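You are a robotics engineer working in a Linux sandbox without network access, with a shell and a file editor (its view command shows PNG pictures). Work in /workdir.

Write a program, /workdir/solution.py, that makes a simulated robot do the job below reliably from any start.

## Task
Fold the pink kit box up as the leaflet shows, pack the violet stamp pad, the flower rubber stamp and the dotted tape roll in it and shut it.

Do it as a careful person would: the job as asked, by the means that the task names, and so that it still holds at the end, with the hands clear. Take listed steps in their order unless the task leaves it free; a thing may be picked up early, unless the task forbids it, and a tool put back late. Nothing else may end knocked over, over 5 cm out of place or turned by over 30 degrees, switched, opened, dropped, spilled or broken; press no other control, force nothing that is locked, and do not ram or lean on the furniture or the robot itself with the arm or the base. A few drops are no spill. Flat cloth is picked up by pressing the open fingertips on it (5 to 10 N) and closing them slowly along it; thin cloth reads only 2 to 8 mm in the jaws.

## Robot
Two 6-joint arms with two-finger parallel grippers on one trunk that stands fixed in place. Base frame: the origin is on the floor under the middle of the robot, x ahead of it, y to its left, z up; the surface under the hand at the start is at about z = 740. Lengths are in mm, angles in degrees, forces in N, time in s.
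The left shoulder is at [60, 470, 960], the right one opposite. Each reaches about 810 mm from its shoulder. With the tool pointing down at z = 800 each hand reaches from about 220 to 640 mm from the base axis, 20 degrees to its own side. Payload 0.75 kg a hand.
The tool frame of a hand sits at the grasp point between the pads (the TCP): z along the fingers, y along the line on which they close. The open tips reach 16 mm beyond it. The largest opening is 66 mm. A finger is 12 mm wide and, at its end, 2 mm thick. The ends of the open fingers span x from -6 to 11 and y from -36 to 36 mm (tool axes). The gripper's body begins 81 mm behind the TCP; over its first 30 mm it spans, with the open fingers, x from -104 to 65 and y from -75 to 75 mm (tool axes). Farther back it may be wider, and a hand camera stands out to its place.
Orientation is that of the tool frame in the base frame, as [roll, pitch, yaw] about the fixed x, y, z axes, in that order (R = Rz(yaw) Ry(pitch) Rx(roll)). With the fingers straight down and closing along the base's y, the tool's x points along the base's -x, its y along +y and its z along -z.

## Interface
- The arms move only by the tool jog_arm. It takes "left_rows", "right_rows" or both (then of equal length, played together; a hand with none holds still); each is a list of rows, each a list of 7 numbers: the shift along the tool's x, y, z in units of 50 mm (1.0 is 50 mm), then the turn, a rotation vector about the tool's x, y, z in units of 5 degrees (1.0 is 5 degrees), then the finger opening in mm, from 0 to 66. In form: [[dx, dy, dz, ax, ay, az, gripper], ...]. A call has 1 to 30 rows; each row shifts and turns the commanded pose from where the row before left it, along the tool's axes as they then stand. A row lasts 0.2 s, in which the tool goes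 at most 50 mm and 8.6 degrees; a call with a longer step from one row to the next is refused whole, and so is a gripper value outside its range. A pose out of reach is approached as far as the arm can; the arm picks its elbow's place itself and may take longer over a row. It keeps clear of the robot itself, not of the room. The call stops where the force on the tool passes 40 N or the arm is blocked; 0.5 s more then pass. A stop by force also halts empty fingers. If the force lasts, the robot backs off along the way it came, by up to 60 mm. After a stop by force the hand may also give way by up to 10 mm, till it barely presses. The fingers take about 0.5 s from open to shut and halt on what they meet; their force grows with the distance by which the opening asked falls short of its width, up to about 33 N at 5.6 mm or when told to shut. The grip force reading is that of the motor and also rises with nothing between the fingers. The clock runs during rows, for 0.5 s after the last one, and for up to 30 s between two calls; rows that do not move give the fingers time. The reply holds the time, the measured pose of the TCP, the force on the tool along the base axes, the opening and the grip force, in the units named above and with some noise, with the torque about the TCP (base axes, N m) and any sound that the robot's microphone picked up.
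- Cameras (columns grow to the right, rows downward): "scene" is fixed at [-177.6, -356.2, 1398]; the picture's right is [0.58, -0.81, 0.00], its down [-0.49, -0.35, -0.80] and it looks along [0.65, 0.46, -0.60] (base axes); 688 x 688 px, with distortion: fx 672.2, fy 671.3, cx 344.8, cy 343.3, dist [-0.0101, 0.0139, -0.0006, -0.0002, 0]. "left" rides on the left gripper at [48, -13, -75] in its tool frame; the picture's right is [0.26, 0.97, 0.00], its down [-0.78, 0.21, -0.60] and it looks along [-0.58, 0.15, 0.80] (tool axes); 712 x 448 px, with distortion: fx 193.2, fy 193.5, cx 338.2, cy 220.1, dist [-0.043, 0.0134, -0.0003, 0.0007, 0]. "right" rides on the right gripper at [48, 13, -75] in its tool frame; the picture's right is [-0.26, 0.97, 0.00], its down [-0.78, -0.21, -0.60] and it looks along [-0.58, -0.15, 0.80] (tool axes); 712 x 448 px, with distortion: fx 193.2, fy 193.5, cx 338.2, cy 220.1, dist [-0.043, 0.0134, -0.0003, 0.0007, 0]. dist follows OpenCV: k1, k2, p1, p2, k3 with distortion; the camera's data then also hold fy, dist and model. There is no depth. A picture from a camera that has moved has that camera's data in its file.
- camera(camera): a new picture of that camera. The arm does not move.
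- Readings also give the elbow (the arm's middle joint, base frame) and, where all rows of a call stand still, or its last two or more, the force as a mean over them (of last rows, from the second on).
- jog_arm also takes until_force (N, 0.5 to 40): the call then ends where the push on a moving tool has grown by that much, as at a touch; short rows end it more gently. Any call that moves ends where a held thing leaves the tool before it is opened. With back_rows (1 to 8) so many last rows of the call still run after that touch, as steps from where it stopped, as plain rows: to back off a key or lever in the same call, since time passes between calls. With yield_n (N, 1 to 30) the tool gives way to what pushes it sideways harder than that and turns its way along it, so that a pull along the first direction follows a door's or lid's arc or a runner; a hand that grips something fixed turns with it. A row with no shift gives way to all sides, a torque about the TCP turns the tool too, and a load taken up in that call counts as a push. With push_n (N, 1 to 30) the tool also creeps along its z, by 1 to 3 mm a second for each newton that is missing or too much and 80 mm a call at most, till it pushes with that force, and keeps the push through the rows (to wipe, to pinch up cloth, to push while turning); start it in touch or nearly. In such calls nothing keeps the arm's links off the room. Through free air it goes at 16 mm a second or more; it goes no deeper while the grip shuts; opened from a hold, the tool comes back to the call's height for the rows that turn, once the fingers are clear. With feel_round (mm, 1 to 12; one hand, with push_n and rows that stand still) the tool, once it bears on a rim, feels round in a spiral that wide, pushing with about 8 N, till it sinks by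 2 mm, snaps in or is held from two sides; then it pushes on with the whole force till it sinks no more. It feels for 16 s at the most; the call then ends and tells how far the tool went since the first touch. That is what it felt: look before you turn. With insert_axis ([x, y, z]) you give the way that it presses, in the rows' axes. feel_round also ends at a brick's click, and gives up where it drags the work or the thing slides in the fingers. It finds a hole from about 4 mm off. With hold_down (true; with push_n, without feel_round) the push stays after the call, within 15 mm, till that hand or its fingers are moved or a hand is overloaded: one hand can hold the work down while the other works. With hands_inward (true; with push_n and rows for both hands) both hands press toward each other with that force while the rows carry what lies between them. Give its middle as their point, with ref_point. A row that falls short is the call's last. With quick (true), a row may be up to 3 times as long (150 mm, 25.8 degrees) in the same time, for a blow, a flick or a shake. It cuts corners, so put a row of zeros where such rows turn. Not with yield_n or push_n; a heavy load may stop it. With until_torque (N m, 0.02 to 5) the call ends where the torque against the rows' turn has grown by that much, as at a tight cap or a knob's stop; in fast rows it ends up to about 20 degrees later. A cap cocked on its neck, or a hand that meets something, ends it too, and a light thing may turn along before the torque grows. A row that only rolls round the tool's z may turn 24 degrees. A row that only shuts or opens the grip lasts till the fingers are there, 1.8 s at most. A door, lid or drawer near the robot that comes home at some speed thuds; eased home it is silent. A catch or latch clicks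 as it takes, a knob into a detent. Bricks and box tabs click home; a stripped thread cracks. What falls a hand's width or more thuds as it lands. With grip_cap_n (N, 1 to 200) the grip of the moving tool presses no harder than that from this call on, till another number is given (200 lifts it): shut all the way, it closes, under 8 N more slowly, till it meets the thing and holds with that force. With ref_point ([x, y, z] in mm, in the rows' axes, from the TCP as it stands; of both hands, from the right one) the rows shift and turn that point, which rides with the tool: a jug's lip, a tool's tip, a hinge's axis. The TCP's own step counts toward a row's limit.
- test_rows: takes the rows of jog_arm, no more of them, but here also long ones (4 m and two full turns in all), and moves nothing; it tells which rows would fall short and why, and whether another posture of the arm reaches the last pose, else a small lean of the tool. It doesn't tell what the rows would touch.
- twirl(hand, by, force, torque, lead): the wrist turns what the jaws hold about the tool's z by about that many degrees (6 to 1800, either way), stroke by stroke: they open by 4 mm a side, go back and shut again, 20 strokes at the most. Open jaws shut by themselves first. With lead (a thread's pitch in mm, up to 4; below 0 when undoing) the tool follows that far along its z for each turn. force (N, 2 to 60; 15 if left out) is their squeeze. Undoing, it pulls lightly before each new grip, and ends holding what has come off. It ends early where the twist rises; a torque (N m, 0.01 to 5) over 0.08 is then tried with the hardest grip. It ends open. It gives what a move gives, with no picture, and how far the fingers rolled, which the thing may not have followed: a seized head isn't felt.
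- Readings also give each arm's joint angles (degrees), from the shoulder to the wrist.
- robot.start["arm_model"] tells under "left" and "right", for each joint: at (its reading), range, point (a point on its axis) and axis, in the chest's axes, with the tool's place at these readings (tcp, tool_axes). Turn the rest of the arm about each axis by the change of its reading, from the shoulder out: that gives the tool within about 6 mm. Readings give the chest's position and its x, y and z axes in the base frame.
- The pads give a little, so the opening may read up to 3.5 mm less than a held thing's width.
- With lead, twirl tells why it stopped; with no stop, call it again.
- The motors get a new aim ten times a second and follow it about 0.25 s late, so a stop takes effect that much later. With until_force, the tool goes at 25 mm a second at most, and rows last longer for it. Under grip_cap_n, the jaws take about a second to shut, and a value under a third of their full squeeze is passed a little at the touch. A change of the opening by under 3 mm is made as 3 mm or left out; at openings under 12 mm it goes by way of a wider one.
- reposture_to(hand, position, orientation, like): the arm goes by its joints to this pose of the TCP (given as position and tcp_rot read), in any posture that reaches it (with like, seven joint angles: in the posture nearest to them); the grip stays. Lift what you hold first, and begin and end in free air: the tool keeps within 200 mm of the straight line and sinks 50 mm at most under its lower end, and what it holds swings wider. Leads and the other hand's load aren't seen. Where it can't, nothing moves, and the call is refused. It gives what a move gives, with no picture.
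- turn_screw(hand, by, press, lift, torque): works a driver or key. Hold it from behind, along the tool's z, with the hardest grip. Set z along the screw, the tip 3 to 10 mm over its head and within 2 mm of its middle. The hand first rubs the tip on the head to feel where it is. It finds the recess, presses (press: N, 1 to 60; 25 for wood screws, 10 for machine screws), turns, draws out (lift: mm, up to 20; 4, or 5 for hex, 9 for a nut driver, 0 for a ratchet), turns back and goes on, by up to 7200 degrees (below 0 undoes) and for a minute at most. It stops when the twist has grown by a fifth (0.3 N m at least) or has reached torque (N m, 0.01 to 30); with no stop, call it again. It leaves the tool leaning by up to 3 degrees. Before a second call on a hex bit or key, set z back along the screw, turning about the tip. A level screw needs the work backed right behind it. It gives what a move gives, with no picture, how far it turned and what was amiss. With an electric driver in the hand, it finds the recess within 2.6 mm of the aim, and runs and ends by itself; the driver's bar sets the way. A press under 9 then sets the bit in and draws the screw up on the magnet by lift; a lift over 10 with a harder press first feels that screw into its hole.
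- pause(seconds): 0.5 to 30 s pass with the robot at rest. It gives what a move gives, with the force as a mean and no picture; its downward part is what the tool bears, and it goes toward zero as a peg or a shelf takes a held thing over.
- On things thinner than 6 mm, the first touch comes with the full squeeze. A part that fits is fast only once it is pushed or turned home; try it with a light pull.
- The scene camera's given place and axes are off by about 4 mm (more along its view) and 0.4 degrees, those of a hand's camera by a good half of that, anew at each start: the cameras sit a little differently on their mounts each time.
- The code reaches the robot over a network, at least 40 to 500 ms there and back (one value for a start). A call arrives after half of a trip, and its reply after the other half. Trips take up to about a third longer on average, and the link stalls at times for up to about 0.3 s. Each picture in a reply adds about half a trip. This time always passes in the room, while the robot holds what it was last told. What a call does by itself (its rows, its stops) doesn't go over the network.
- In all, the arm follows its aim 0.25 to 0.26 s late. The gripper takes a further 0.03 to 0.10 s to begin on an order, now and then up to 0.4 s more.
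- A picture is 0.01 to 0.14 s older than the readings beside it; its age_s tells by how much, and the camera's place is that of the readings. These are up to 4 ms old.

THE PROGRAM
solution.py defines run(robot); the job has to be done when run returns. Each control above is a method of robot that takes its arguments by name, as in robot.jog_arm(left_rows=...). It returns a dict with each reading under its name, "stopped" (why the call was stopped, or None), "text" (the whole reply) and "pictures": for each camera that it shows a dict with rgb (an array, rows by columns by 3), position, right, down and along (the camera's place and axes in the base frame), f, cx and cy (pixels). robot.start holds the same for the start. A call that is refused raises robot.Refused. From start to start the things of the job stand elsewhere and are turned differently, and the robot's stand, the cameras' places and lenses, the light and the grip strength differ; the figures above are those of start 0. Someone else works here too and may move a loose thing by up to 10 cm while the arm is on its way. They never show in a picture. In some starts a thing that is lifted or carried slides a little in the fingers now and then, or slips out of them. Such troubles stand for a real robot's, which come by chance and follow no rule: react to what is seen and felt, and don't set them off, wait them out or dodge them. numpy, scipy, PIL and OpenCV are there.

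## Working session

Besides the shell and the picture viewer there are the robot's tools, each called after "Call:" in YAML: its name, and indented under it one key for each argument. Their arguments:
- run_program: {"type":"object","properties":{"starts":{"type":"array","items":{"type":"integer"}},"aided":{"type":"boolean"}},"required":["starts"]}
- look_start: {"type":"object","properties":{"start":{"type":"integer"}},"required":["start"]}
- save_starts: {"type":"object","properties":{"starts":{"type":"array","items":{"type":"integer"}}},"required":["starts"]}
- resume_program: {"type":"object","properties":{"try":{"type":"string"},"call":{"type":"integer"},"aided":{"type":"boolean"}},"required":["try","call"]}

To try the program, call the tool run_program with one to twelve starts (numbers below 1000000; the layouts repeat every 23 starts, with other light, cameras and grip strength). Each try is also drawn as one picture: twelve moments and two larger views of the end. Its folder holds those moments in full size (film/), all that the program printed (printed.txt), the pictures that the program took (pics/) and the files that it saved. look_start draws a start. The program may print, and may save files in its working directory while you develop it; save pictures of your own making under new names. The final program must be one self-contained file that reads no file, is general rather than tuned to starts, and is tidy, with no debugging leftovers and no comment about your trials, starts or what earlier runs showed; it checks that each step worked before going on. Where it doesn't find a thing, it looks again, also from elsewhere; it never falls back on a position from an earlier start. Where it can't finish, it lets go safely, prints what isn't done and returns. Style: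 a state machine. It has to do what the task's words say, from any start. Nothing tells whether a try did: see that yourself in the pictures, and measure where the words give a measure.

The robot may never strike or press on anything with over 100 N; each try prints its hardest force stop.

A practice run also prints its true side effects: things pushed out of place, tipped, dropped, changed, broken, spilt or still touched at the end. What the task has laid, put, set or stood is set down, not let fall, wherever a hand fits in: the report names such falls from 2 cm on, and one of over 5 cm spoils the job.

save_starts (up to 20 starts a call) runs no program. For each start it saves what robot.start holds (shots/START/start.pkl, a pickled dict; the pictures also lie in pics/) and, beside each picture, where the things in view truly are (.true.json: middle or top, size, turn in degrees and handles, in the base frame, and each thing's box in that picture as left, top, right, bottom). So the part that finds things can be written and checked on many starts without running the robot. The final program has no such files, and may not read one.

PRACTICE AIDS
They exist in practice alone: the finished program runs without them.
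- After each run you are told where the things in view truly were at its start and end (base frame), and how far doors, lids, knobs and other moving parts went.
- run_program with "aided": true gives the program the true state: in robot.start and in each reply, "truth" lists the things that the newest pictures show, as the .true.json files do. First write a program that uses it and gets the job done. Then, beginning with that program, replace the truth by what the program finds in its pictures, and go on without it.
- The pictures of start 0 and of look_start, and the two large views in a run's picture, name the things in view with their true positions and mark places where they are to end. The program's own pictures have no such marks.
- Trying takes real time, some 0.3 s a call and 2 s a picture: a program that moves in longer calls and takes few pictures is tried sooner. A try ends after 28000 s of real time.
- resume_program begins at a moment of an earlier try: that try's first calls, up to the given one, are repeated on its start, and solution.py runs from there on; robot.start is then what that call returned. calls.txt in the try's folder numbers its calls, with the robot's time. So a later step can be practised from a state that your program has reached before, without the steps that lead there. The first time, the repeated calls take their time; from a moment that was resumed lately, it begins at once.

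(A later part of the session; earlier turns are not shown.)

```bash
cd /workdir; cat src/1_geometry.py
```

```text
"""Folds the pink kit box, packs the stamp pad, the stamp and the tape roll in it and shuts it.

A hinged model of the card is tracked with the hand cameras, together with the errors of the arms'
joints. Card springs back, so each panel is bent past its place and then measured. The job is a state
machine (STATES, at the end): a state checks its own result, and after trouble the hands let go, the
box is found again and the state is tried anew. Lengths are in mm, forces in N, angles in degrees
(joints and the tracker's state in radians).
"""
import re
from collections import Counter
from itertools import product

import cv2
import numpy as np
from numpy import degrees as deg, radians as rad
from numpy.linalg import norm
from scipy.ndimage import distance_transform_edt, map_coordinates
from scipy.spatial.transform import Rotation


class Trouble(Exception):
    """A step has not worked."""


# ---------------------------------------------------------------- poses and arms

HANDS = ('left', 'right')
OTHER = {'left': 'right', 'right': 'left'}
ZERO = np.zeros(3)
DOWN = np.array([0, 0, -1.])
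TABLE = 740.
TIP = 16.9                          # from the TCP to the fingertips
PAD = np.array([2.5, 0, TIP])       # the middle of the shut fingertips
UPPER_ARM, FOREARM, WRIST = np.array([59.55, 300.]), 300., 199.7
TOOL_AXES = np.array([[0, 0, 1.], [0, 1, 0], [-1, 0, 0]])


def turn(vector):
    return cv2.Rodrigues(np.asarray(vector, float))[0]


def turn_of(R):
    return Rotation.from_matrix(R).as_rotvec()


def Rx(a):
    return turn([a, 0, 0])


def Ry(a):
    return turn([0, a, 0])


def Rz(a):
    return turn([0, 0, a])


def unit(v):
    return np.asarray(v, float) / (norm(v) + 1e-12)


def pose(R=np.eye(3), p=ZERO):
    T = np.eye(4)
    T[:3, :3], T[:3, 3] = R, p
    return T


def flat_pose(x, y, yaw, z):
    return pose(Rz(rad(yaw)), [x, y, z])


def yaw_of(T):
    return deg(np.arctan2(T[1, 0], T[0, 0]))


def inv(T):
    return pose(T[:3, :3].T, -T[:3, :3].T @ T[:3, 3])


def app(T, points):
    return np.asarray(points, float) @ T[:3, :3].T + T[:3, 3]


def up(T, height):
    return pose(p=[0, 0, height]) @ T


def at(R, place, point):
    """The pose with axes R that has the given point of the tool at the place."""
    return pose(R, np.asarray(place, float) - R @ np.asarray(point, float))


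def between(A, B, t):
    return pose(A[:3, :3] @ turn(t * turn_of(A[:3, :3].T @ B[:3, :3])), A[:3, 3] + t * (B[:3, 3] - A[:3, 3]))


def fingers_down(closing):
    y = unit([closing[0], closing[1], 0])
    return np.stack([np.cross(y, DOWN), y, DOWN], 1)


def pointing(bearing, tilt, roll=0):
    """Tool axes with the fingers tilted from straight down toward the bearing."""
    return Rz(rad(bearing)) @ Ry(rad(90 - tilt)) @ Rx(rad(roll)) @ TOOL_AXES


def lowest_tip(R, opening, side=0):
    """The lowest point of the fingertips, or of the one on the given side, in tool axes."""
    def lowest(values, axis):
        return values.mean() if abs(R[2, axis]) < .02 else values[np.argmin(values * R[2, axis])]
    ys = np.array([side] if side else [-1, 1]) * opening / 2
    return np.array([lowest(np.array([-6., 11]), 0), lowest(ys, 1), TIP])


def shoulder(hand):
    return np.array([60., 470. if hand == 'left' else -470., 960.])


def bearing(hand, place):
    return deg(np.arctan2(place[1] - shoulder(hand)[1], place[0] - shoulder(hand)[0]))


def chain(hand, q):
    """The tool's pose, and a point and the axis of each joint."""
    s = -1 if hand == 'left' else 1
    start, R0 = shoulder(hand), Rz(s * q[0])
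    R1 = R0 @ Ry(q[1])
    elbow, R2 = start + R1 @ [UPPER_ARM[0], 0, UPPER_ARM[1]], R1 @ Ry(q[2] - np.pi / 2)
    wrist, R3 = elbow + R2[:, 0] * FOREARM, R2 @ Rx(s * q[3])
    R4 = R3 @ Ry(q[4])
    T = pose(R4 @ Rx(s * q[5]) @ TOOL_AXES, wrist + R4[:, 0] * WRIST)
    axes = [[0, 0, s], R0[:, 1], R0[:, 1], s * R2[:, 0], R3[:, 1], s * R4[:, 0]]
    return T, np.array([start, start, elbow, wrist, wrist, wrist]), np.array(axes)


def fk(hand, q):
    return chain(hand, q)[0]


def ik(hand, T):
    """The joints for a pose, with the elbow up and the wrist bent down; None out of reach."""
    s = -1 if hand == 'left' else 1
    w = T[:3, 3] - T[:3, 2] * WRIST - shoulder(hand)
    out, upper = np.hypot(w[0], w[1]), norm(UPPER_ARM)
    cosine = (upper ** 2 + w @ w - FOREARM ** 2) / (2 * upper * norm(w))
    if abs(cosine) >= 1:
        return None
    rise = np.arctan2(w[2], out) + np.arccos(cosine)
    dip = np.arctan2(upper * np.sin(rise) - w[2], out - upper * np.cos(rise))
    yaw, lift = np.arctan2(w[1], w[0]), np.arctan2(UPPER_ARM[1], UPPER_ARM[0]) - rise
    M = (Rz(yaw) @ Ry(dip)).T @ T[:3, :3] @ TOOL_AXES.T
    return np.array([s * yaw, lift, dip - lift + np.pi / 2, s * np.arctan2(M[1, 0], -M[2, 0]),
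                     np.arccos(np.clip(M[0, 0], -1, 1)), s * np.arctan2(M[0, 1], M[0, 2])])


def read_pose(reading, hand):
    R = Rotation.from_euler('xyz', reading[hand + '_tcp_rot'], degrees=True).as_matrix()
    return pose(R, reading[hand + '_position'])


def read_joints(reading, hand):
    return rad(np.array(reading[hand + '_joint angles'])[[0, 1, 3, 4, 5, 6]])


# ---------------------------------------------------------------- the card

def mirrored(outline):
    return [(-x, y) for x, y in outline[::-1]]


HALF = 1.4                          # half the card's thickness
SIDE = [(91.5, -68.3), (141, -68.3), (141, 68.3), (91.5, 68.3)]
BACK_EAR = [(95, 68.3), (139, 68.3), (139, 105.5), (128.7, 125), (95, 125)]
FRONT_EAR = [(95, -68.3), (95, -128.8), (129, -128.8), (139, -108), (139, -68.3)]
WING = [(87, 127.3), (96, 129.3), (105.3, 135.6), (116, 148.7), (128, 172), (128, 231), (87, 247.5)]
TAB = [(33, -174.8), (35, -177.8), (66, -177.8), (68, -174.8), (86, -174.8), (88.5, -127.3)]
# name: parent, a point and the axis of the crease, outline; as they lie in the flat blank, front at -y
PANELS = {
    'base': (None, None, None, [(-91.5, -71.5), (91.5, -71.5), (91.5, 71.5), (-91.5, 71.5)]),
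    'right side': ('base', (91.5, 0), (0, -1), SIDE),
    'left side': ('base', (-91.5, 0), (0, 1), mirrored(SIDE)),
    'right back ear': ('right side', (0, 68.3), (1, 0), BACK_EAR),
    'left back ear': ('left side', (0, 68.3), (1, 0), mirrored(BACK_EAR)),
    'right front ear': ('right side', (0, -68.3), (-1, 0), FRONT_EAR),
    'left front ear': ('left side', (0, -68.3), (-1, 0), mirrored(FRONT_EAR)),
    'front wall': ('base', (0, -71.5), (-1, 0), [(-92, -120.7), (92, -120.7), (92, -71.5), (-92, -71.5)]),
    'wall top': ('front wall', (0, -120.7), (-1, 0),
                 [(-88.5, -127.3), (88.5, -127.3), (88.5, -120.7), (-88.5, -120.7)]),
    'inner wall': ('wall top', (0, -127.3), (-1, 0), mirrored(TAB) + TAB),
    'back wall': ('base', (0, 71.5), (1, 0), [(-92, 71.5), (92, 71.5), (92, 120.7), (-92, 120.7)]),
    'lid': ('back wall', (0, 120.7), (1, 0), [(-87.8, 120.7), (87.8, 120.7), (87.8, 254.1), (-87.8, 254.1)]),
    'right wing': ('lid', (87, 0), (0, -1), WING),
    'left wing': ('lid', (-87, 0), (0, 1), mirrored(WING)),
    'flap': ('lid', (0, 253.3), (1, 0), [(-82.4, 253.3), (82.4, 253.3), (70.4, 294.3), (-70.4, 294.3)]),
}
NAMES = list(PANELS)
HINGES = NAMES[1:]
DEPTH = {'right side': 49.5, 'left side': 49.5, 'right wing': 41, 'left wing': 41, 'flap': 41, 'wall top': 54.1}
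KEEPS = .6                          # the share of a bend that a crease keeps
WALL, LID = 49.2, 133.              # height of the front and back walls, length of the lid


def panel_poses(box, angles):
    poses = {'base': box}
    for name in HINGES:
        parent, point, axis, _ = PANELS[name]
        R, p = turn(np.array([*axis, 0.]) * rad(angles.get(name, 0))), np.array([*point, 0.])
        poses[name] = poses[parent] @ pose(R, p - R @ p)
    return poses


def crease(poses, name):
    """Axes on a crease: x toward the panel as it lies flat, y along the crease, z off its parent."""
    parent, point, axis, _ = PANELS[name]
    axis = np.array([*axis, 0.])
    return poses[parent] @ pose(np.stack([np.cross(-DOWN, axis), -axis, -DOWN], 1), [*point, 0])


def radial(angle):
    """In a crease's axes: the way along a panel that stands at the angle, and the way it folds."""
    c, s = np.cos(rad(angle)), np.sin(rad(angle))
    return np.array([c, 0, s]), np.array([-s, 0, c])


def lineage(name):
    return [] if name == 'base' else lineage(PANELS[name][0]) + [name]


def subdivided(outline, parts=5):
    a = np.array(outline, float)
    t = np.arange(parts)[None, :, None] / parts
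    points = (a[:, None] * (1 - t) + np.roll(a, -1, 0)[:, None] * t).reshape(-1, 2)
    return np.c_[points, np.zeros(len(points))]


RIMS = {name: subdivided(PANELS[name][3]) for name in NAMES}


def outlines(poses):
    return [app(poses[name], RIMS[name]) for name in NAMES]


def inside(outline, xy):
    a = np.array(outline, float)
    b, x, y = np.roll(a, -1, 0), xy[:, 0:1], xy[:, 1:2]
    with np.errstate(all='ignore'):
        left = x < a[:, 0] + (y - a[:, 1]) * (b[:, 0] - a[:, 0]) / (b[:, 1] - a[:, 1])
    return (((a[:, 1] > y) != (b[:, 1] > y)) & left).sum(1) % 2 == 1


def hidden(poses, eye, points):
    """Whether the rays from the eye through the points meet any panel."""
    met = np.zeros(len(points), bool)
    for name in NAMES:
        back = inv(poses[name])
        e, p = app(back, eye), app(back, points)
        t = e[2] / np.where(np.abs(e[2] - p[:, 2]) < 1e-9, 1e-9, e[2] - p[:, 2])
        met |= (t > 0) & inside(PANELS[name][3], (e + t[:, None] * (p - e))[:, :2])
    return met
```

```bash
cd /workdir; cat src/4_fold.py
```

```text
# ---------------------------------------------------------------- folding

def across(F, lean, tilt, side):
    """Tool axes that close across a crease, leant out over the flat panel and tilted along the crease."""
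    return F[:3, :3] @ Ry(rad(lean)) @ Rx(-rad(tilt)) @ fingers_down([side, 0])


def has_card(rig, hand):
    return 1.2 < rig.opening(hand) < 4.8


# changes from one try at prying to the next: less inset, shift along the crease, and the grip's force
PRY_WAYS = (0, 0, 9), (0, 6, 9), (3, -6, 10), (0, 0, 10), (3, 6, 11), (5, -6, 9)


def pry(rig, hand, attempt, name, inset, along, side, top=24):
    """Bends a flat panel off the table far enough for a fingertip to get under its edge: one fingertip
    presses just inside the crease, the other takes the edge gently, and the hand rocks inward."""
    less, shift, cap = PRY_WAYS[attempt % len(PRY_WAYS)]
    inset, along = inset - less * (inset > 10), along + shift
    depth, press = DEPTH[name], 24
    opening = depth + inset + 4
    level = deg(2 * HALF / opening) + .2

    def rocked(lean, height, shut=True):
        a = rad(max(-lean, 0))
        span = inset * np.cos(a) + np.sqrt(depth ** 2 - (inset * np.sin(a)) ** 2) if shut else opening
        return across(F, lean, 0, side), app(F, [-inset, along, HALF + height]), PAD - [0, side * span / 2, 0]

    def rock(leans, forces, **options):
        rig.follow(hand, [(at(*rocked(a, height)), depth - 8, DOWN * f) for a, f in zip(leans, forces)], **options)

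    def has_edge():
        return rig.reading[hand + '_gripper_force'] > 3.5 and rig.opening(hand) > depth - 3
    F = rig.tracker.crease(name)
    travel(rig, hand, at(*rocked(level, 14, False)), opening)
    rig.see(hand, 5)
    F = rig.tracker.crease(name)
    rig.go(hand, at(*rocked(level, 7, False)), free=True)
    rig.settle(hand)
    height, lean = touch(rig, hand, *rocked(level, 0, False), press), 0
    rock([level] * 7 + list(np.linspace(level, -.5, 16)), [press] * 23, grip_cap_n=cap)
    for leans in np.array_split(np.arange(-1.5, -top - .1, -1.4), 3):
        if has_edge():
            rock(leans, [press] * len(leans))
            lean = leans[-1]
    if has_edge():
        rig.wait(6)
        rig.tracker.expect(name, 14, 4)
    rock(lean * np.linspace(1, .5, 5), press * np.array([.8, .6, .4, .3, .2]))
    rig.follow(hand, [(up(rig.aim(hand), z), opening, ZERO) for z in (1, 3, 6, 9, 14, 25, 36, 40)],
               grip_cap_n=FULL_GRIP)


def sweep(rig, hand, name, along, lean, tilt, side, top, spots):
    """One fingertip gets under the panel's edge and carries it over to the top angle, where it takes its set."""
    depth = DEPTH[name]

    def finger(x, z):
        R = across(F, lean, tilt, side)
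        return at(R, app(F, [x, along, z]), lowest_tip(R, 66, side))

    def behind(angle, out=0):
        overlap = np.interp(angle, [min(first, 49), 50, 90], [np.clip(depth * np.sin(rad(first)) - 3, 1, 11), 11, 14])
        u, t = radial(angle)
        x, _, z = depth * u - HALF * t - overlap * radial(max(angle, 84.3 - lean))[0]
        return finger(x + out, z)

    def pushing(angle):
        u, t = radial(angle)
        push = 4 * t * min((angle - first + 10) / 35, 1) - 5 * u * np.clip((75 - angle) / 30, 0, 1)
        return behind(angle), 66, F[:3, :3] @ push

    def reached():
        x, _, z = app(inv(F) @ rig.now(hand), lowest_tip(across(F, lean, tilt, side), 66, side))
        return deg(np.arctan2(z, x)) % 360
    F, first = rig.tracker.crease(name), rig.angle(name)
    hold(rig, OTHER[hand], spots, [(behind(a), 66) for a in np.linspace(first, top, 5)],
         panel_poses(rig.tracker.box(), {**rig.tracker.angles(), name: top}))
    x, _, z = depth * radial(first)[0]
    travel(rig, hand, finger(x + 13, z + 18), 66)
    rig.see(hand)
    F, first = rig.tracker.crease(name), max(rig.angle(name), 8)
    x, _, z = depth * radial(first)[0]
    rig.go(hand, finger(x + 13, max(z, 16)), finger(x + 13, max(z - 13, 3)), step=8, free=True)
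    angle = top - 10
    rig.follow(hand, [(behind(first, out), 66, ZERO) for out in (9, 5, 2, 0)]
               + [pushing(a) for a in [*np.arange(first + 3, angle - 2, 4.), angle]])
    rig.tracker.expect(name, KEEPS * top, 6)
    rig.wait(3)
    while reached() < top - 1.5 and angle < top + 14:
        angle += np.clip(.7 * (top - reached()), 2, 6)
        rig.follow(hand, [pushing(angle)])
        rig.wait(2)
    rig.wait(30)
    rig.follow(hand, [(behind(a), 66, ZERO) for a in np.arange(top - 5, KEEPS * top - 25, -8.)])
    rig.go(hand, up(rig.aim(hand), 60), step=20)
    park(rig, hand)
    unhold(rig, OTHER[hand])
    park(rig, OTHER[hand])


def twist_ear(rig, hand, name, side, top, spots):
    """Takes an ear of a standing side wall between the pads and turns it inward."""
    wall = PANELS[name][0]

    def grasp(angle, wall_angle=86):
        F = crease(panel_poses(rig.tracker.box(), {wall: wall_angle}), name)
        u, t = radial(angle)
        return at(fingers_down(F[:3, :3] @ t * side), app(F, 39 * u + [0, np.sign(F[2, 1]) * 126, 0]), PAD)
    hold(rig, OTHER[hand], spots, [(grasp(a), 3) for a in np.linspace(0, top, 7)])
    travel(rig, hand, up(grasp(rig.angle(name), rig.angle(wall)), 30), 24)
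    rig.see(hand)
    first, leaning = rig.angle(name), rig.angle(wall)
    rig.go(hand, grasp(first, leaning), step=8, free=True)
    rig.jaws(hand, 0)
    if not has_card(rig, hand):
        raise Trouble(f'the fingers missed the {name}')
    rig.follow(hand, [(grasp(a, np.interp(a, [first, first + 30], [leaning, 86])), 0, ZERO)
                      for a in np.linspace(first, top, 27)[1:]])
    rig.tracker.expect(name, KEEPS * top - 3, 6)
    if not has_card(rig, hand):
        raise Trouble(f'the {name} slipped from the fingers')
    rig.wait(30)
    rig.follow(hand, [(grasp(a), 0, ZERO) for a in np.arange(top - 6, KEEPS * top - 3, -7.)])
    rig.jaws(hand, 20, rows=2)
    rig.go(hand, up(rig.aim(hand), 40))
    park(rig, hand)
    unhold(rig, OTHER[hand])
    park(rig, OTHER[hand])


def clasp(rig, hand, path):
    """Holds the left side wall upright between the pads and presses the box on the table by it."""
    def grasp(y, tilt, side, out=0, height=0):
        F = rig.tracker.crease('left side')
        way = F[:3, 1] @ rig.tracker.box()[:3, 1]
        return at(across(F, 0, tilt * way, side), app(F, [out, y * way, 12 + height]), PAD)
    avoid = swept(rig, OTHER[hand], path)
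    option = choose(product((20, 30), (-40, -30, -20, 20, 30, 40), (1, -1)),
                    lambda *o: rate(rig, hand, [(grasp(*o), 3, None), (grasp(*o, 0, 60), 30, None)], avoid),
                    lambda y, tilt, side: y / 200, 'hold the side wall')
    travel(rig, hand, grasp(*option, 5, 55), 34)
    rig.see(hand)
    rig.go(hand, grasp(*option, 5), step=10, free=True)
    rig.go(hand, grasp(*option, 1), grasp(*option), grasp(*option), grip=0, grip_cap_n=FULL_GRIP)
    if not has_card(rig, hand):
        raise Trouble('the fingers missed the side wall')
    rig.holder = hand
    rig.go(hand, rig.aim(hand), push=DOWN * 18)


# The roll of the front: rows since the line before; angles of the front wall, wall top and inner wall; how far
# along the inner wall the fingertip is; the hand's lean and opening; the push across and along the inner wall.
ROLL = np.array([
    (0, 0, 12, 0, 39.3, 42, 0, 1, -4),
    (5, 17, 27, 9, 34.5, 42, 0, 1.6, -2),
    (3, 38, 25, 8, 34.5, 39, 0, 2, 0),
    (7, 82, 20, 5, 6.5, 26, 0, 3, 0),       # close to the crease, so that it is the wall top that gives
    (3, 90, 27, 5, 8.5, 23, 0, 4, 2),
    (6, 90, 55, 11, 17.5, 20, 0, 6, 4),
    (3, 90, 64, 13, 21, 19, 0, 6, 3),
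    (4, 72, 40, 10, 19, 22, 0, 2, 0),       # easing off lets the ears spring back
    (4, 78, 40, 10, 22, 22, 36, 2, 0),
    (3, 89, 50, 12, 22, 20, 37, 5, 1),
    (4, 89, 68, 12, 22, 18, 37, 7, 1),
    (11, 89, 90, 13, 22, 15, 34, 7, 0),
    (5, 89, 90, 15, 34.5, 15, 44, 4, -1),
    (7, 90, 90, 42, 34.5, 10, 35, 5, -1)])
LOCKED = {'front wall': 89.5, 'wall top': 82, 'inner wall': 97, 'left side': 89, 'right side': 89,
          'left front ear': 89.5, 'right front ear': 89.5}
SHUT = {'back wall': 87.5, 'lid': 95, 'flap': 85}


def roll_path(F, keys, side=-1):
    """The inner finger raises the front wall and curls the wall top and the inner wall over the ears,
    and the outer one backs the front wall."""
    path, rows = [], np.cumsum(keys[:, 0])
    for row in np.arange(rows[-1] + 1):
        front, top, inner, reach, lean, opening, *push = [np.interp(row, rows, column) for column in keys.T[1:]]
        total = front + top + inner
        u, t = radial(total)
        p = WALL * radial(front)[0] + 6.6 * radial(front + top)[0] + 47.5 * u - HALF * t
        p -= (47.5 - reach) * radial(max(total, 114 - lean))[0]
        tip = PAD - [0, side * (opening / 2 + np.interp(total, [165, 190], [2.5, 0])), 0]
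        push = (push[0] * t + push[1] * u) * [total < 195, 1, 1]
        path.append((at(across(F, lean, 0, side), app(F, p), tip), opening, F[:3, :3] @ push))
    return path


def reroll(front, top, inner):
    """The roll for a front that has sprung open again and stands at these angles."""
    rows = [(0, front - 4, top - 6, inner - 8, 34.5, 25, 52, 0, 0), (4, front, top, inner, 34.5, 25, 46, 1, 0),
            (5, 70, 44, max(inner - 6, 10), 34.5, 22, 46, 2, 0), (7, 89, 55, max(inner - 6, 12), 34.5, 19, 46, 3, 0)]
    for count, least, lean, push in (16, 15, 15, 4), (7, 42, 10, 5):
        bend = np.clip(inner - 6, least, 55)
        rows.append((count, 90, 90, bend, 34.5, lean, np.interp(bend, (15, 42, 55), (44, 35, 31)), push, -1))
    return np.array(rows)


def roll_front(rig, hand, keys):
    """Rolls the front over the ears. Where the inner wall catches on a side wall, it is eased off so that the
    free side wall springs back, the held one is leant a little, and it is brought down again."""
    other, path = OTHER[hand], roll_path(rig.tracker.crease('front wall'), keys)
    clasp(rig, other, path[::6])
    out = pose(p=rig.tracker.crease('front wall')[:3, 0] * 12)
    travel(rig, hand, up(out @ path[0][0], 30), path[0][1])
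    rig.see(hand)
    F, path = rig.tracker.crease('left side'), roll_path(rig.tracker.crease('front wall'), keys)
    rig.go(hand, out @ path[0][0], step=8, free=True)
    rig.tracker.expect_all({'front wall': 50, 'wall top': 43, 'inner wall': 50}, 5)
    rig.clicks, eased = 0, len(path) - 30
    row = len(path) - 7 if keys is ROLL else eased
    rig.follow(hand, path[:row], grip_cap_n=18)
    for lean in 2, -2, 2, -3, 0:
        while rig.miss(hand)[2] < 9 and row < len(path):
            rig.follow(hand, path[row:row + 7])
            row += 7
        if rig.miss(hand)[2] < 9:
            return
        rig.follow(hand, path[row - 2:eased:-2])
        rig.go(other, F @ pose(Ry(rad(lean))) @ inv(F) @ rig.aim(other), push=DOWN * 18)
        row = eased + 2
    raise Trouble('the inner wall is blocked')


def lock_front(rig, hand, side=-1):
    """Pinches the inner wall against the front wall, frees the side wall, and strokes the inner wall down with
    a light grip so that its tabs find their slots."""
    other, F = OTHER[hand], rig.tracker.crease('front wall')
    R = across(F, 0, 0, side)

    def pinch(opening, height, grip, force=0):
        return at(R, app(F, [HALF, 0, height]), PAD + [0, side * opening / 2, 0]), grip, DOWN * force
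    rig.follow(hand, [pinch(w, z, w) for w, z in ((34, 19), (33, 15), (31, 12), (28, 8), (25, 7))])
    for _ in range(7):              # the tabs scrape over the floor, a little farther at each squeeze
        opening = rig.opening(hand)
        rig.follow(hand, [pinch(opening + (10 - opening) * t, 7 + 6 * t, 0)
                          for t in np.clip(np.arange(-2, 13) / 10, 0, 1)], grip_cap_n=FULL_GRIP)
        rig.follow(hand, [pinch(10, z, 0, f) for z, f in ((12, 0), (11, 0), (10, 2), (9, 4), (9, 6), (9, 8), (9, 8))])
        if not 10.5 < rig.opening(hand) < 28:
            break
    if not 6 < rig.opening(hand) < 12:
        raise Trouble('the inner wall is not down')
    rig.go(other, rig.aim(other))
    rig.jaws(other, 30, rows=2)
    rig.go(other, up(rig.aim(other), 55))
    rig.follow(hand, [pinch(10, 9, 0, f) for f in (8, 8, 11, 14, 17, 20, 22, 22, 22)], grip_cap_n=10)
    rig.go(hand, rig.now(hand))
    rig.jaws(hand, 66, rows=5)      # wide, or a front that springs open would hang in the fingers
    rig.go(hand, pinch(10, 9, 66)[0], pinch(10, 85, 66)[0])
    park(rig, other)


def click_tabs(rig, hand):
    """Presses on the wall top till the tabs click."""
    for along in 0, 45, -45:
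        if rig.clicks < 2:
            F = rig.tracker.crease('front wall')
            contact = across(F, 0, 0, -1), app(F, [-3.5, along, WALL + 3]), PAD
            travel(rig, hand, up(at(*contact), 12), 0)
            touch(rig, hand, *contact, 20)
            unhold(rig, hand)


def on_lid(F, back, lid):
    """The row for a fingertip that bears on the outside of the lid, near its far edge, at these angles."""
    u, t = radial(back + lid)
    lean = np.interp(back + lid, [10, 45, 120, 180], [38, 50, 40, 35])
    overlap = np.interp(back + lid, [5, 15, 50, 110], [10, 22, 22, 28])
    R = F[:3, :3] @ Ry(rad(lean)) @ fingers_down([0, 1])
    p = WALL * radial(back)[0] + LID * u - HALF * t - overlap * radial(max(back + lid, 108 - lean))[0]
    corner = max((-6, 11), key=lambda x: x * (F[:3, :3] @ t) @ R[:, 0])
    return at(R, app(F, p), [corner, 0, TIP]), 20, F[:3, :3] @ t * np.interp(back + lid, [20, 90, 180], [.5, 1.5, 2])


def lid_path(F, *stops):
    """The path that takes back wall and lid through the given pairs of angles."""
    stops = np.array(stops, float)
    lengths = np.r_[0, np.cumsum(np.abs(np.diff(stops, axis=0)).sum(1))]
    return [on_lid(F, np.interp(s, lengths, stops[:, 0]), np.interp(s, lengths, stops[:, 1]))
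            for s in np.linspace(0, lengths[-1], int(lengths[-1] / 4) + 2)]


def get_behind_lid(rig, hand):
    """Brings the fingertip to the start of a lid path and gives the angles at which that begins."""
    F, first = rig.tracker.crease('back wall'), (rig.angle('back wall'), rig.angle('lid'))
    start = pose(p=F[:3, 0] * 30 if sum(first) < 110 else -DOWN * 15) @ on_lid(F, *first)[0]
    travel(rig, hand, up(start, 30), 20)
    rig.go(hand, start, free=True)
    return first


def push_lid(rig, hand, *stops):
    """Follows a lid path a few degrees at a time, and gives up if the lid is blocked."""
    path = lid_path(rig.tracker.crease('back wall'), *stops)
    for first in range(0, len(path), 5):
        rig.follow(hand, path[first:first + 5])
        if rig.miss(hand)[2] > 7 and sum(stops[-1]) > 120:
            raise Trouble('the lid is blocked')


def lift_lid(rig, hand):
    """Takes the near wing lightly and lifts the lid by it, so that it stays off the table."""
    def grasp(angle, out=0):
        box, (u, t) = rig.tracker.box(), radial(angle)
        place = app(rig.tracker.crease('back wall'), 118 * u + (24 + out) * t) - 87 * box[:3, 0]
        return at(box[:3, :3] @ Rx(-rad(6)) @ fingers_down([1, 0]), place, PAD - [0, 0, 6])
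    first = max(rig.angle('back wall'), 0)
    travel(rig, hand, grasp(first, 45), 24)
    rig.see(hand, 3)
    rig.go(hand, grasp(first), step=8, free=True)
    rig.jaws(hand, 0, rows=6, cap=9)
    if not has_card(rig, hand):
        raise Trouble('the fingers missed the wing')
    rig.follow(hand, [(grasp(a), 0, ZERO) for a in np.arange(first + 3, 51, 3.)])
    rig.tracker.expect('back wall', 16, 6)
    rig.wait(10)
    rig.follow(hand, [(grasp(a), 0, ZERO) for a in np.arange(46, 20, -4.)])
    rig.jaws(hand, 24, rows=2)
    rig.go(hand, grasp(22, 45), step=12)


def steady(rig, hand):
    """Presses on the wall top with the hand leant outward, out of the lid's way."""
    def contact(height=0):
        F = rig.tracker.crease('front wall')
        R = across(F, 34, 0, -1)
        return R, app(F, [-6, 0, WALL + HALF + height]), PAD
    travel(rig, hand, at(*contact(20)), 0)
    rig.see(hand, 3)
    rig.go(hand, at(*contact(8)), free=True)
    rig.settle(hand)
    rig.holder = hand
    if abs(touch(rig, hand, *contact(), 10)) > 6:
        raise Trouble('the fingertips missed the wall top')


def tuck(rig, hand):
    """The fingertips bend the flap inward and go down with it while the other hand lowers it into the box."""
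    other, F = OTHER[hand], rig.tracker.crease('back wall')
    R = across(rig.tracker.crease('front wall'), 45, 0, -1)

    def finger(out, height):
        return at(R, app(F, [-out, 0, WALL + height]), PAD)
    rig.go(hand, rig.aim(hand))
    rig.go(hand, finger(148, 14), finger(161, 42), step=8)
    push_lid(rig, other, (90, 51), (90, 64))
    rig.go(hand, finger(140, 36), finger(124, 29), step=4)
    tracks = {hand: [], other: []}
    for lid in np.arange(65, 78):
        T, grip, push = on_lid(F, 90, lid)
        out, height = np.interp(lid, (64, 70.5, 77), (124, 126, 131)), np.interp(lid, (64, 70.5, 77), (29, 15, 10))
        tracks[other].append((rig.joints(other, T), grip, push))
        tracks[hand].append((rig.joints(hand, finger(out, height)), 0, ZERO))
    rig.play(tracks)
    rig.go(hand, finger(142, 16), finger(175, 45), step=8)


def press_lid(rig, hand):
    """Holds the lid down till its creases have taken their set, and lifts off slowly."""
    rig.go(hand, rig.aim(hand), push=DOWN * 8)
    rig.wait(30)
    rig.wait(20)
    rig.go(hand, rig.aim(hand))
    rig.go(hand, up(rig.aim(hand), 40), step=2)
    park(rig, hand)
```

```bash
cd /workdir; cat src/3_rig.py
```

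```text
# ---------------------------------------------------------------- driving the soft arms

STIFFNESS = np.array([73, 276, 260, 62, 100, 60.])      # of the joints, N m per radian
PARK = {'left': pose(pointing(-20, 0), [280, 400, 1020]), 'right': pose(pointing(20, 0), [280, -400, 1020])}
FULL_GRIP = 200


def lead(q, way):
    """How far the command has to lead joints that move the given ways, for friction and sag."""
    out = UPPER_ARM[0] * np.cos(q[1]) + UPPER_ARM[1] * np.sin(q[1])
    friction = np.array([.22, .36 + .0017 * abs(out), .48, .13, .13, .13])
    return rad(friction * way + [0, -.1 - .0007 * out, -.07, 0, 0, 0])


class Arm:
    """What an arm was last told: the commanded pose, and the joints, grip and push that were meant."""

    def __init__(self, hand, reading):
        self.hand, self.grip = hand, float(np.clip(reading[hand + '_gripper_width'], 0, 66))
        self.start_over(reading)

    def start_over(self, reading):
        self.command, self.goal, self.push = read_pose(reading, self.hand), self.joints(reading), ZERO
        self.pull, self.way, self.run = self.goal, np.zeros(6), np.zeros(6)

    def joints(self, reading):
        coarse, fine = read_joints(reading, self.hand), ik(self.hand, read_pose(reading, self.hand))
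        return fine if fine is not None and np.abs(fine - coarse).max() < .005 else coarse

    def command_for(self, q, push):
        """The pose to ask for so that the arm gets to q and its fingertips push with the given force."""
        T, points, axes = chain(self.hand, q)
        pull = q + np.cross(axes, app(T, [0, 0, 16]) - points) @ push / 1000 / STIFFNESS
        moved = np.abs(pull - self.pull) > rad(.04)
        way = np.where(moved, np.sign(pull - self.pull), self.way)
        self.run = np.where(way == self.way, self.run, 0) + np.abs(pull - self.pull) * moved
        self.way, self.pull = way, np.where(moved, pull, self.pull)
        return fk(self.hand, pull + lead(q, way))

    def learn(self, reading):
        """After a move through free air: puts the joints' miss down to our record of the command."""
        miss = self.goal - self.joints(reading)
        if np.abs(miss[[3, 5]]).max() > rad(.8):
            miss[[3, 5]] = miss[[3, 5]].sum() / 2 * np.cos(self.goal[4])
        miss = .8 * np.where(self.run > rad(.1), miss, 0)
        self.command = self.command @ inv(fk(self.hand, self.goal)) @ fk(self.hand, self.goal - miss)
        self.pull = self.pull - miss


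class Rig:
    """The robot and all that is known of the scene. Poses here are true ones, not the arms' readings."""

    def __init__(self, robot):
        self.robot, self.reading, self.tracker = robot, robot.start, Tracker()
        self.arms = {hand: Arm(hand, robot.start) for hand in HANDS}
        self.gains = {hand: np.ones(3) for hand in HANDS}
        self.table, self.items = None, kit_items()
        self.clicks, self.holder = 0, None

    def now(self, hand):
        return self.tracker.true_pose(hand, read_joints(self.reading, hand), read_pose(self.reading, hand))

    def aim(self, hand):
        return fk(hand, self.arms[hand].goal + self.tracker.offsets(hand))

    def miss(self, hand):
        return app(self.now(hand), PAD) - app(self.aim(hand), PAD)

    def opening(self, hand):
        return self.reading[hand + '_gripper_width']

    def pressing(self, hand):
        return self.arms[hand].push.any()

    def parked(self, hand):
        return bool(norm(self.aim(hand)[:3, 3] - PARK[hand][:3, 3]) < 40)

    def angle(self, name):
        return self.tracker.angles()[name]

    def joints(self, hand, T):
        q = ik(hand, T)
        if q is None or q[4] < rad(6):
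            raise Trouble(f'a place is out of the {hand} hand\'s reach')
        return q - self.tracker.offsets(hand)

    def play(self, tracks, free=False, restarts=4, **options):
        """Runs tracks (hand: rows of joints, grip and push) of the same length together."""
        steps, last = [], {hand: self.arms[hand].command for hand in tracks}
        for i in range(len(next(iter(tracks.values())))):
            new = {hand: self.arms[hand].command_for(track[i][0], track[i][2]) for hand, track in tracks.items()}
            moves = [inv(last[hand]) @ new[hand] for hand in tracks]
            parts = 1 + int(max(max(norm(D[:3, 3]) / 49, deg(norm(turn_of(D[:3, :3]))) / 8.4) for D in moves))
            steps += [(i, {hand: between(last[hand], new[hand], (j + 1) / parts) for hand in tracks})
                      for j in range(parts)]
            last = new
        for first in range(0, len(steps), 30):
            batch, rows = steps[first:first + 30], {hand + '_rows': [] for hand in tracks}
            for (i, step), hand in product(batch, tracks):
                arm = self.arms[hand]
                D = inv(arm.command) @ step[hand]
                arm.command, (arm.goal, arm.grip, arm.push) = step[hand], tracks[hand][i]
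                rows[hand + '_rows'].append(np.r_[D[:3, 3] / 50, deg(turn_of(D[:3, :3])) / 5, arm.grip].tolist())
            self.take(self.robot.jog_arm(**rows, **options))
            for hand in tracks:
                if hand + ' hand out of reach' in self.reading['text']:
                    self.arms[hand].command = read_pose(self.reading, hand)
            why = self.reading['stopped']
            if why:                 # a stop puts both arms' commands where the hands are
                held = {hand: (arm.goal, arm.grip, arm.push) for hand, arm in self.arms.items() if self.pressing(hand)}
                for arm in self.arms.values():
                    arm.start_over(self.reading)
                if 'left the tool' not in why or not restarts:
                    raise Trouble('a move was stopped')
                row = re.search(r'row (\d+)', why)
                i = batch[min(int(row.group(1)), len(batch)) - 1 if row else -1][0]
                rest = {hand: track[i:] for hand, track in tracks.items()}
                still = {hand: [row] * len(next(iter(rest.values()))) for hand, row in held.items()}
                return self.play({**still, **rest}, free, restarts - 1, **options)
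        for hand in tracks:
            astray = norm(self.miss(hand)) > 35
            if (norm(self.reading[hand + '_ft_force']) < 20 if astray else free) and not self.pressing(hand):
                self.arms[hand].learn(self.reading)
            if astray:
                raise Trouble(f'the {hand} hand is held back')

    def take(self, reading):
        self.reading = reading
        self.clicks += sum(line.count('click') for line in reading['text'].splitlines() if line.startswith('heard'))

    def follow(self, hand, path, **options):
        """Runs a path: rows of pose, grip and push."""
        self.play({hand: [(self.joints(hand, T), grip, push) for T, grip, push in path]}, **options)

    def go(self, hand, *goals, grip=None, push=ZERO, step=15, **options):
        """Goes in straight lines through the poses, easing into the last."""
        poses, A = [], self.aim(hand)
        for k, B in enumerate(goals):
            length = norm(A[:3, 3] - B[:3, 3])
            n = int(np.ceil(max(length / step, deg(norm(turn_of(A[:3, :3].T @ B[:3, :3]))) / 6, 1)))
            shares = list(np.arange(1, n + 1) / n)
            if k == len(goals) - 1 and length / n > 5:
                shares.insert(-1, 1 - .3 / n)
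            poses += [between(A, B, t) for t in shares]
            A = B
        self.follow(hand, [(T, self.arms[hand].grip if grip is None else grip, push) for T in poses], **options)

    def jaws(self, hand, grip, rows=3, cap=FULL_GRIP):
        self.follow(hand, [(self.aim(hand), grip, ZERO)] * rows, grip_cap_n=cap)

    def swing(self, hand, T, grip=None):
        """A track to the pose that is straight in the joints."""
        arm, q = self.arms[hand], self.joints(hand, T)
        n = max(1, int(np.ceil((np.abs(q - arm.goal) / rad([3, 3, 3, 6, 6, 7])).max())))
        return [(arm.goal + (q - arm.goal) * t / n, arm.grip if grip is None else grip, ZERO)
                for t in [*range(1, n), n - .4, n - .1, n]]

    def settle(self, hand, tries=2):
        arm = self.arms[hand]
        for _ in range(tries):
            if norm(self.miss(hand)) > .7:
                arm.pull, arm.run = arm.joints(self.reading), np.zeros(6)
                self.play({hand: [(arm.goal, arm.grip, arm.push)]}, free=True)

    def wait(self, seconds):
        self.take(self.robot.pause(seconds=seconds))

    def snap(self, hand):
        """A new picture. Exposure wavers, so where it is washed out, the best of several."""
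        pictures = []
        while len(pictures) < 12 and all(washed_out(picture) > .21 for picture in pictures):
            pictures.append(self.robot.camera(camera=hand)['pictures'][hand])
        return View(hand, min(pictures, key=washed_out), self.reading, self.gains[hand], self.parked(OTHER[hand]))

    def see(self, hand, slide=1.5):
        """Corrects the box's place from where the hand is."""
        self.tracker.loosen(slide)
        view = self.snap(hand)
        if not self.tracker.update(view) and self.tracker.has_moved(view):
            raise Trouble('the box is not where it was')


# ---------------------------------------------------------------- choosing poses

def hand_balls(hand, opening):
    """Balls (x, y, z, radius) that fill the hand's body and then its fingers, in tool axes."""
    camera = -15 if hand == 'left' else 15
    balls = [(x, y, z, 12) for x in (-13, 18) for y in (-63, -32, 0, 32, 63) for z in (-93, -105)]
    balls += [(55, camera, -86, 15), (38, camera, -98, 10)] + [(0, 0, z, 32) for z in (-135, -165, -200)]
    balls += [(x, y, z, 15) for x in (-45, -68, -89) for y in (-11, 11) for z in (-107, -127)]
    finger = ((-11, 17, -45, 12), (9, 17, -45, 12), (0, 20, -68, 14), (-5, 11, -20, 8), (7, 11, -20, 8))
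    balls += [(x, side * (opening / 2 + y), z, r) for side in (-1, 1) for x, y, z, r in finger]
    return np.array(balls, float)


def arm_balls(hand, q, opening):
    """Balls that fill the hand and the forearm; the last 15 are the fingers' and the forearm's."""
    (T, points, _), balls = chain(hand, q), hand_balls(hand, opening)
    forearm = [[*(points[3] + t * (points[2] - points[3])), 36] for t in (.15, .35, .55, .8, 1)]
    return np.r_[np.c_[app(T, balls[:, :3]), balls[:, 3]], forearm]


def arm_now(rig, hand):
    return arm_balls(hand, read_joints(rig.reading, hand) + rig.tracker.offsets(hand), rig.opening(hand))


def swept(rig, hand, path):
    return np.concatenate([arm_balls(hand, rig.joints(hand, T) + rig.tracker.offsets(hand), opening)
                           for T, opening, *_ in path])


def gap(A, B):
    return (norm(A[:, None, :3] - B[None, :, :3], axis=2) - A[:, None, 3] - B[None, :, 3]).min()


def card_gap(poses, balls):
    gaps = []
    for name, T in poses.items():
        p = app(inv(T), balls[:, :3])
        beyond = np.maximum(np.maximum(RIMS[name].min(0) - p, p - RIMS[name].max(0)), 0)
        gaps.append((norm(beyond, axis=1) - balls[:, 3]).min() - HALF)
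    return min(gaps)


def room_gap(rig, balls):
    """The least distance to the table, the robot's stand and the leaflet, which leans away."""
    x, z, r = balls[:, 0], balls[:, 2], balls[:, 3]
    gaps = np.minimum(z - TABLE, np.hypot(np.maximum(x - 178, 0), np.maximum(z - 835, 0)))
    if rig.table:
        gaps = np.minimum(gaps, plan_value(rig.table.to_leaflet, balls[:, :2]) + .25 * (z - TABLE))
    return (gaps - r).min()


def comfort(q):
    """1 or more well away from the joints' limits and a straight wrist or elbow; 0 at the least that works."""
    d = deg(q)
    return min((d[4] - 13) / 14, (122 - d[4]) / 10, (d[2] - 28) / 22, (170 - d[2]) / 10, (68 - d[1]) / 8,
               (125 - abs(d[3])) / 25, (168 - abs(d[5])) / 15)


def rate(rig, hand, path, avoid=None, fingers_clear=False):
    """Rates rows of pose, opening and panels to keep off (or None): about 1 if easy, under 0 if not to be done."""
    marks = []
    for T, opening, panels in path:
        q = ik(hand, T)
        if q is None:
            return -9
        marks.append(comfort(q - rig.tracker.offsets(hand) * [1, 1, 1, 0, 1, 0]))
        if marks[-1] < 0:
            return marks[-1] - 1
        balls = arm_balls(hand, q, opening)
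        marks.append((room_gap(rig, balls) - 1) / 8)
        if panels:
            marks.append((card_gap(panels, balls if fingers_clear else balls[:-15]) - 3) / 12)
        if avoid is not None:
            marks.append((gap(balls, avoid) - 4) / 20)
    return min(min(marks), 1) + .02 * min(np.mean(marks), 3)


def choose(options, rating, cost, purpose):
    """The option with the best rating less its cost."""
    best, top, mark = None, -np.inf, -9
    for option in sorted(options, key=lambda o: cost(*o)):
        if 1.06 - cost(*option) <= top:
            break
        value = rating(*option)
        if value - cost(*option) > top:
            best, top, mark = option, value - cost(*option), value
    if mark < -.6:
        raise Trouble('there is no way to ' + purpose)
    return best


# ---------------------------------------------------------------- plain moves and looks

def above_all(rig, hand, T):
    """The pose, raised if need be to the height at which a hand travels, and then drawn in to stay in reach."""
    top = max(850, 50 + max(points[:, 2].max() for points in outlines(rig.tracker.poses())))
    if T[2, 3] > top - 1:
        return T
    high = up(T, top - T[2, 3])
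    x, y, z = app(high, [0, 0, -WRIST]) - shoulder(hand)
    return pose(p=np.array([x, y, 0]) * min(np.sqrt(580 ** 2 - z ** 2) / np.hypot(x, y) - 1, 0)) @ high


def rise(rig, hand):
    high = above_all(rig, hand, rig.aim(hand))
    if high[2, 3] > rig.aim(hand)[2, 3]:
        rig.go(hand, high, step=25)


def park(rig, *hands):
    for hand in hands:
        if not rig.parked(hand):
            rise(rig, hand)
            rig.play({hand: rig.swing(hand, PARK[hand])}, free=True)


def travel(rig, hand, T, grip):
    """Goes over the top of the box to the pose; an idle other hand makes way."""
    rise(rig, hand)
    high, other = above_all(rig, hand, T), arm_now(rig, OTHER[hand])
    way = [q + rig.tracker.offsets(hand) for q, _, _ in rig.swing(hand, high) + rig.swing(hand, T)[-1:]]
    if not rig.pressing(OTHER[hand]) and min(gap(arm_balls(hand, q, 66), other) for q in way) < 60:
        park(rig, OTHER[hand])
    rig.play({hand: rig.swing(hand, high, grip)}, free=True)
    if high[2, 3] > T[2, 3]:
        rig.go(hand, T, step=25, free=True)


def touch(rig, hand, R, place, tip, force):
    """Comes down on the place until the tip stalls, and presses; gives how much higher the tip stands."""
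    goal = at(R, place, tip)
    rig.go(hand, up(goal, 3), step=6)
    height = app(rig.now(hand), tip)[2] - place[2]
    for depth in np.arange(1, -10, -2.):
        rig.go(hand, up(goal, depth))
        before, height = height, app(rig.now(hand), tip)[2] - place[2]
        if before - height < .7 and height - depth > 1.2:
            rig.go(hand, up(goal, height), push=DOWN * force)
            return height
    raise Trouble('a fingertip found nothing to press on')


def hold(rig, hand, spots, path, panels=None, force=24):
    """Presses the box down on one of the spots (panel, x, y), clear of the other hand's path."""
    avoid, poses, grip = swept(rig, OTHER[hand], path), rig.tracker.poses(), 12

    def contact(k, toward, tilt, roll):
        R = pointing(toward, tilt) @ Rz(rad(roll))
        return R, app(poses[spots[k][0]], [*spots[k][1:], HALF]), lowest_tip(R, grip)

    def rating(*option):
        T = at(*contact(*option))
        return rate(rig, hand, [(T, grip, panels or poses), (T, grip, poses), (up(T, 60), grip, None)], avoid)
    bearings = np.arange(0, 121, 30) * (-1 if hand == 'left' else 1)
    option = choose(product(range(len(spots)), bearings, (10, 20, 30, 40), (0, 180)), rating,
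                    lambda k, toward, tilt, roll: tilt / 300 + k / 100, 'hold the box down')
    travel(rig, hand, up(at(*contact(*option)), 12), grip)
    rig.holder = hand
    touch(rig, hand, *contact(*option), force)


def unhold(rig, hand, height=20):
    T = rig.aim(hand)
    rig.go(hand, T)
    rig.go(hand, up(T, height), step=8)


def look_down(rig, hand, target, across, distance):
    """A picture of the target from above, with its long side along the given direction."""
    b, poses = rad(bearing(hand, target)), rig.tracker.poses()
    avoid = arm_now(rig, OTHER[hand]) if rig.pressing(OTHER[hand]) else None

    def vantage(tilt, flip, twist, farther):
        R = turn(rad(tilt) * np.array([np.sin(b), -np.cos(b), 0])) @ fingers_down(Rz(rad(flip + twist)) @ across)
        return at(R, target, np.array([48, 0, -75]) + (distance + farther) * np.array([-.14, 0, .99]))
    option = choose(product((0, 10, 20, 30, 40), (0, 180), (0, -25, 25), (0, 40, 80, -40)),
                    lambda *o: rate(rig, hand, [(up(vantage(*o), dz), 66, poses) for dz in (0, -15)], avoid, True),
                    lambda tilt, flip, twist, farther: tilt / 120 + abs(twist) / 150 + abs(farther) / 250, 'look')
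    travel(rig, hand, vantage(*option), 66)
    return rig.snap(hand)


def inspect(rig, hand, spots, axis, distance, hinges=None):
    """Looks down on spots of the blank, finds the box again and measures the hinges (name: range)."""
    tracker, hinges = rig.tracker, hinges or {}
    for attempt in range(3):
        box = tracker.box()
        views = [look_down(rig, hand, app(box, [*spot, 0]), box[:3, axis], distance + 50 * attempt) for spot in spots]
        before = tracker.x.copy(), tracker.P.copy()
        tracker.match(views, hinges)
        if any([tracker.update(view) for view in views]):
            return views[0]
        tracker.x, tracker.P = before
        if attempt and not rig.pressing(OTHER[hand]):
            find_box(rig, hand, hinges)
    raise Trouble('the box does not look as it should')


def find_box(rig, hand, hinges=None, fingers=False):
    """Searches the table for the box, from one place after another."""
    tracker = rig.tracker
    x, y = np.clip(tracker.box()[:2, 3], [350, -100], [450, 150])
    for dx, dy in (0, 40), (70, 0), (-60, 0), (0, -100), (0, 150):
        view = look_down(rig, hand, np.array([x + dx, y + dy, TABLE]), [0, 1, 0], 350)
        before = tracker.x.copy(), tracker.P.copy()
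        tracker.search(view)
        tracker.match([view], hinges or {})
        tracker.loosen(10)
        if tracker.update(view, fingers) and view.fit > .65:
            return view
        tracker.x, tracker.P = before
    raise Trouble('the box is not to be found')
```

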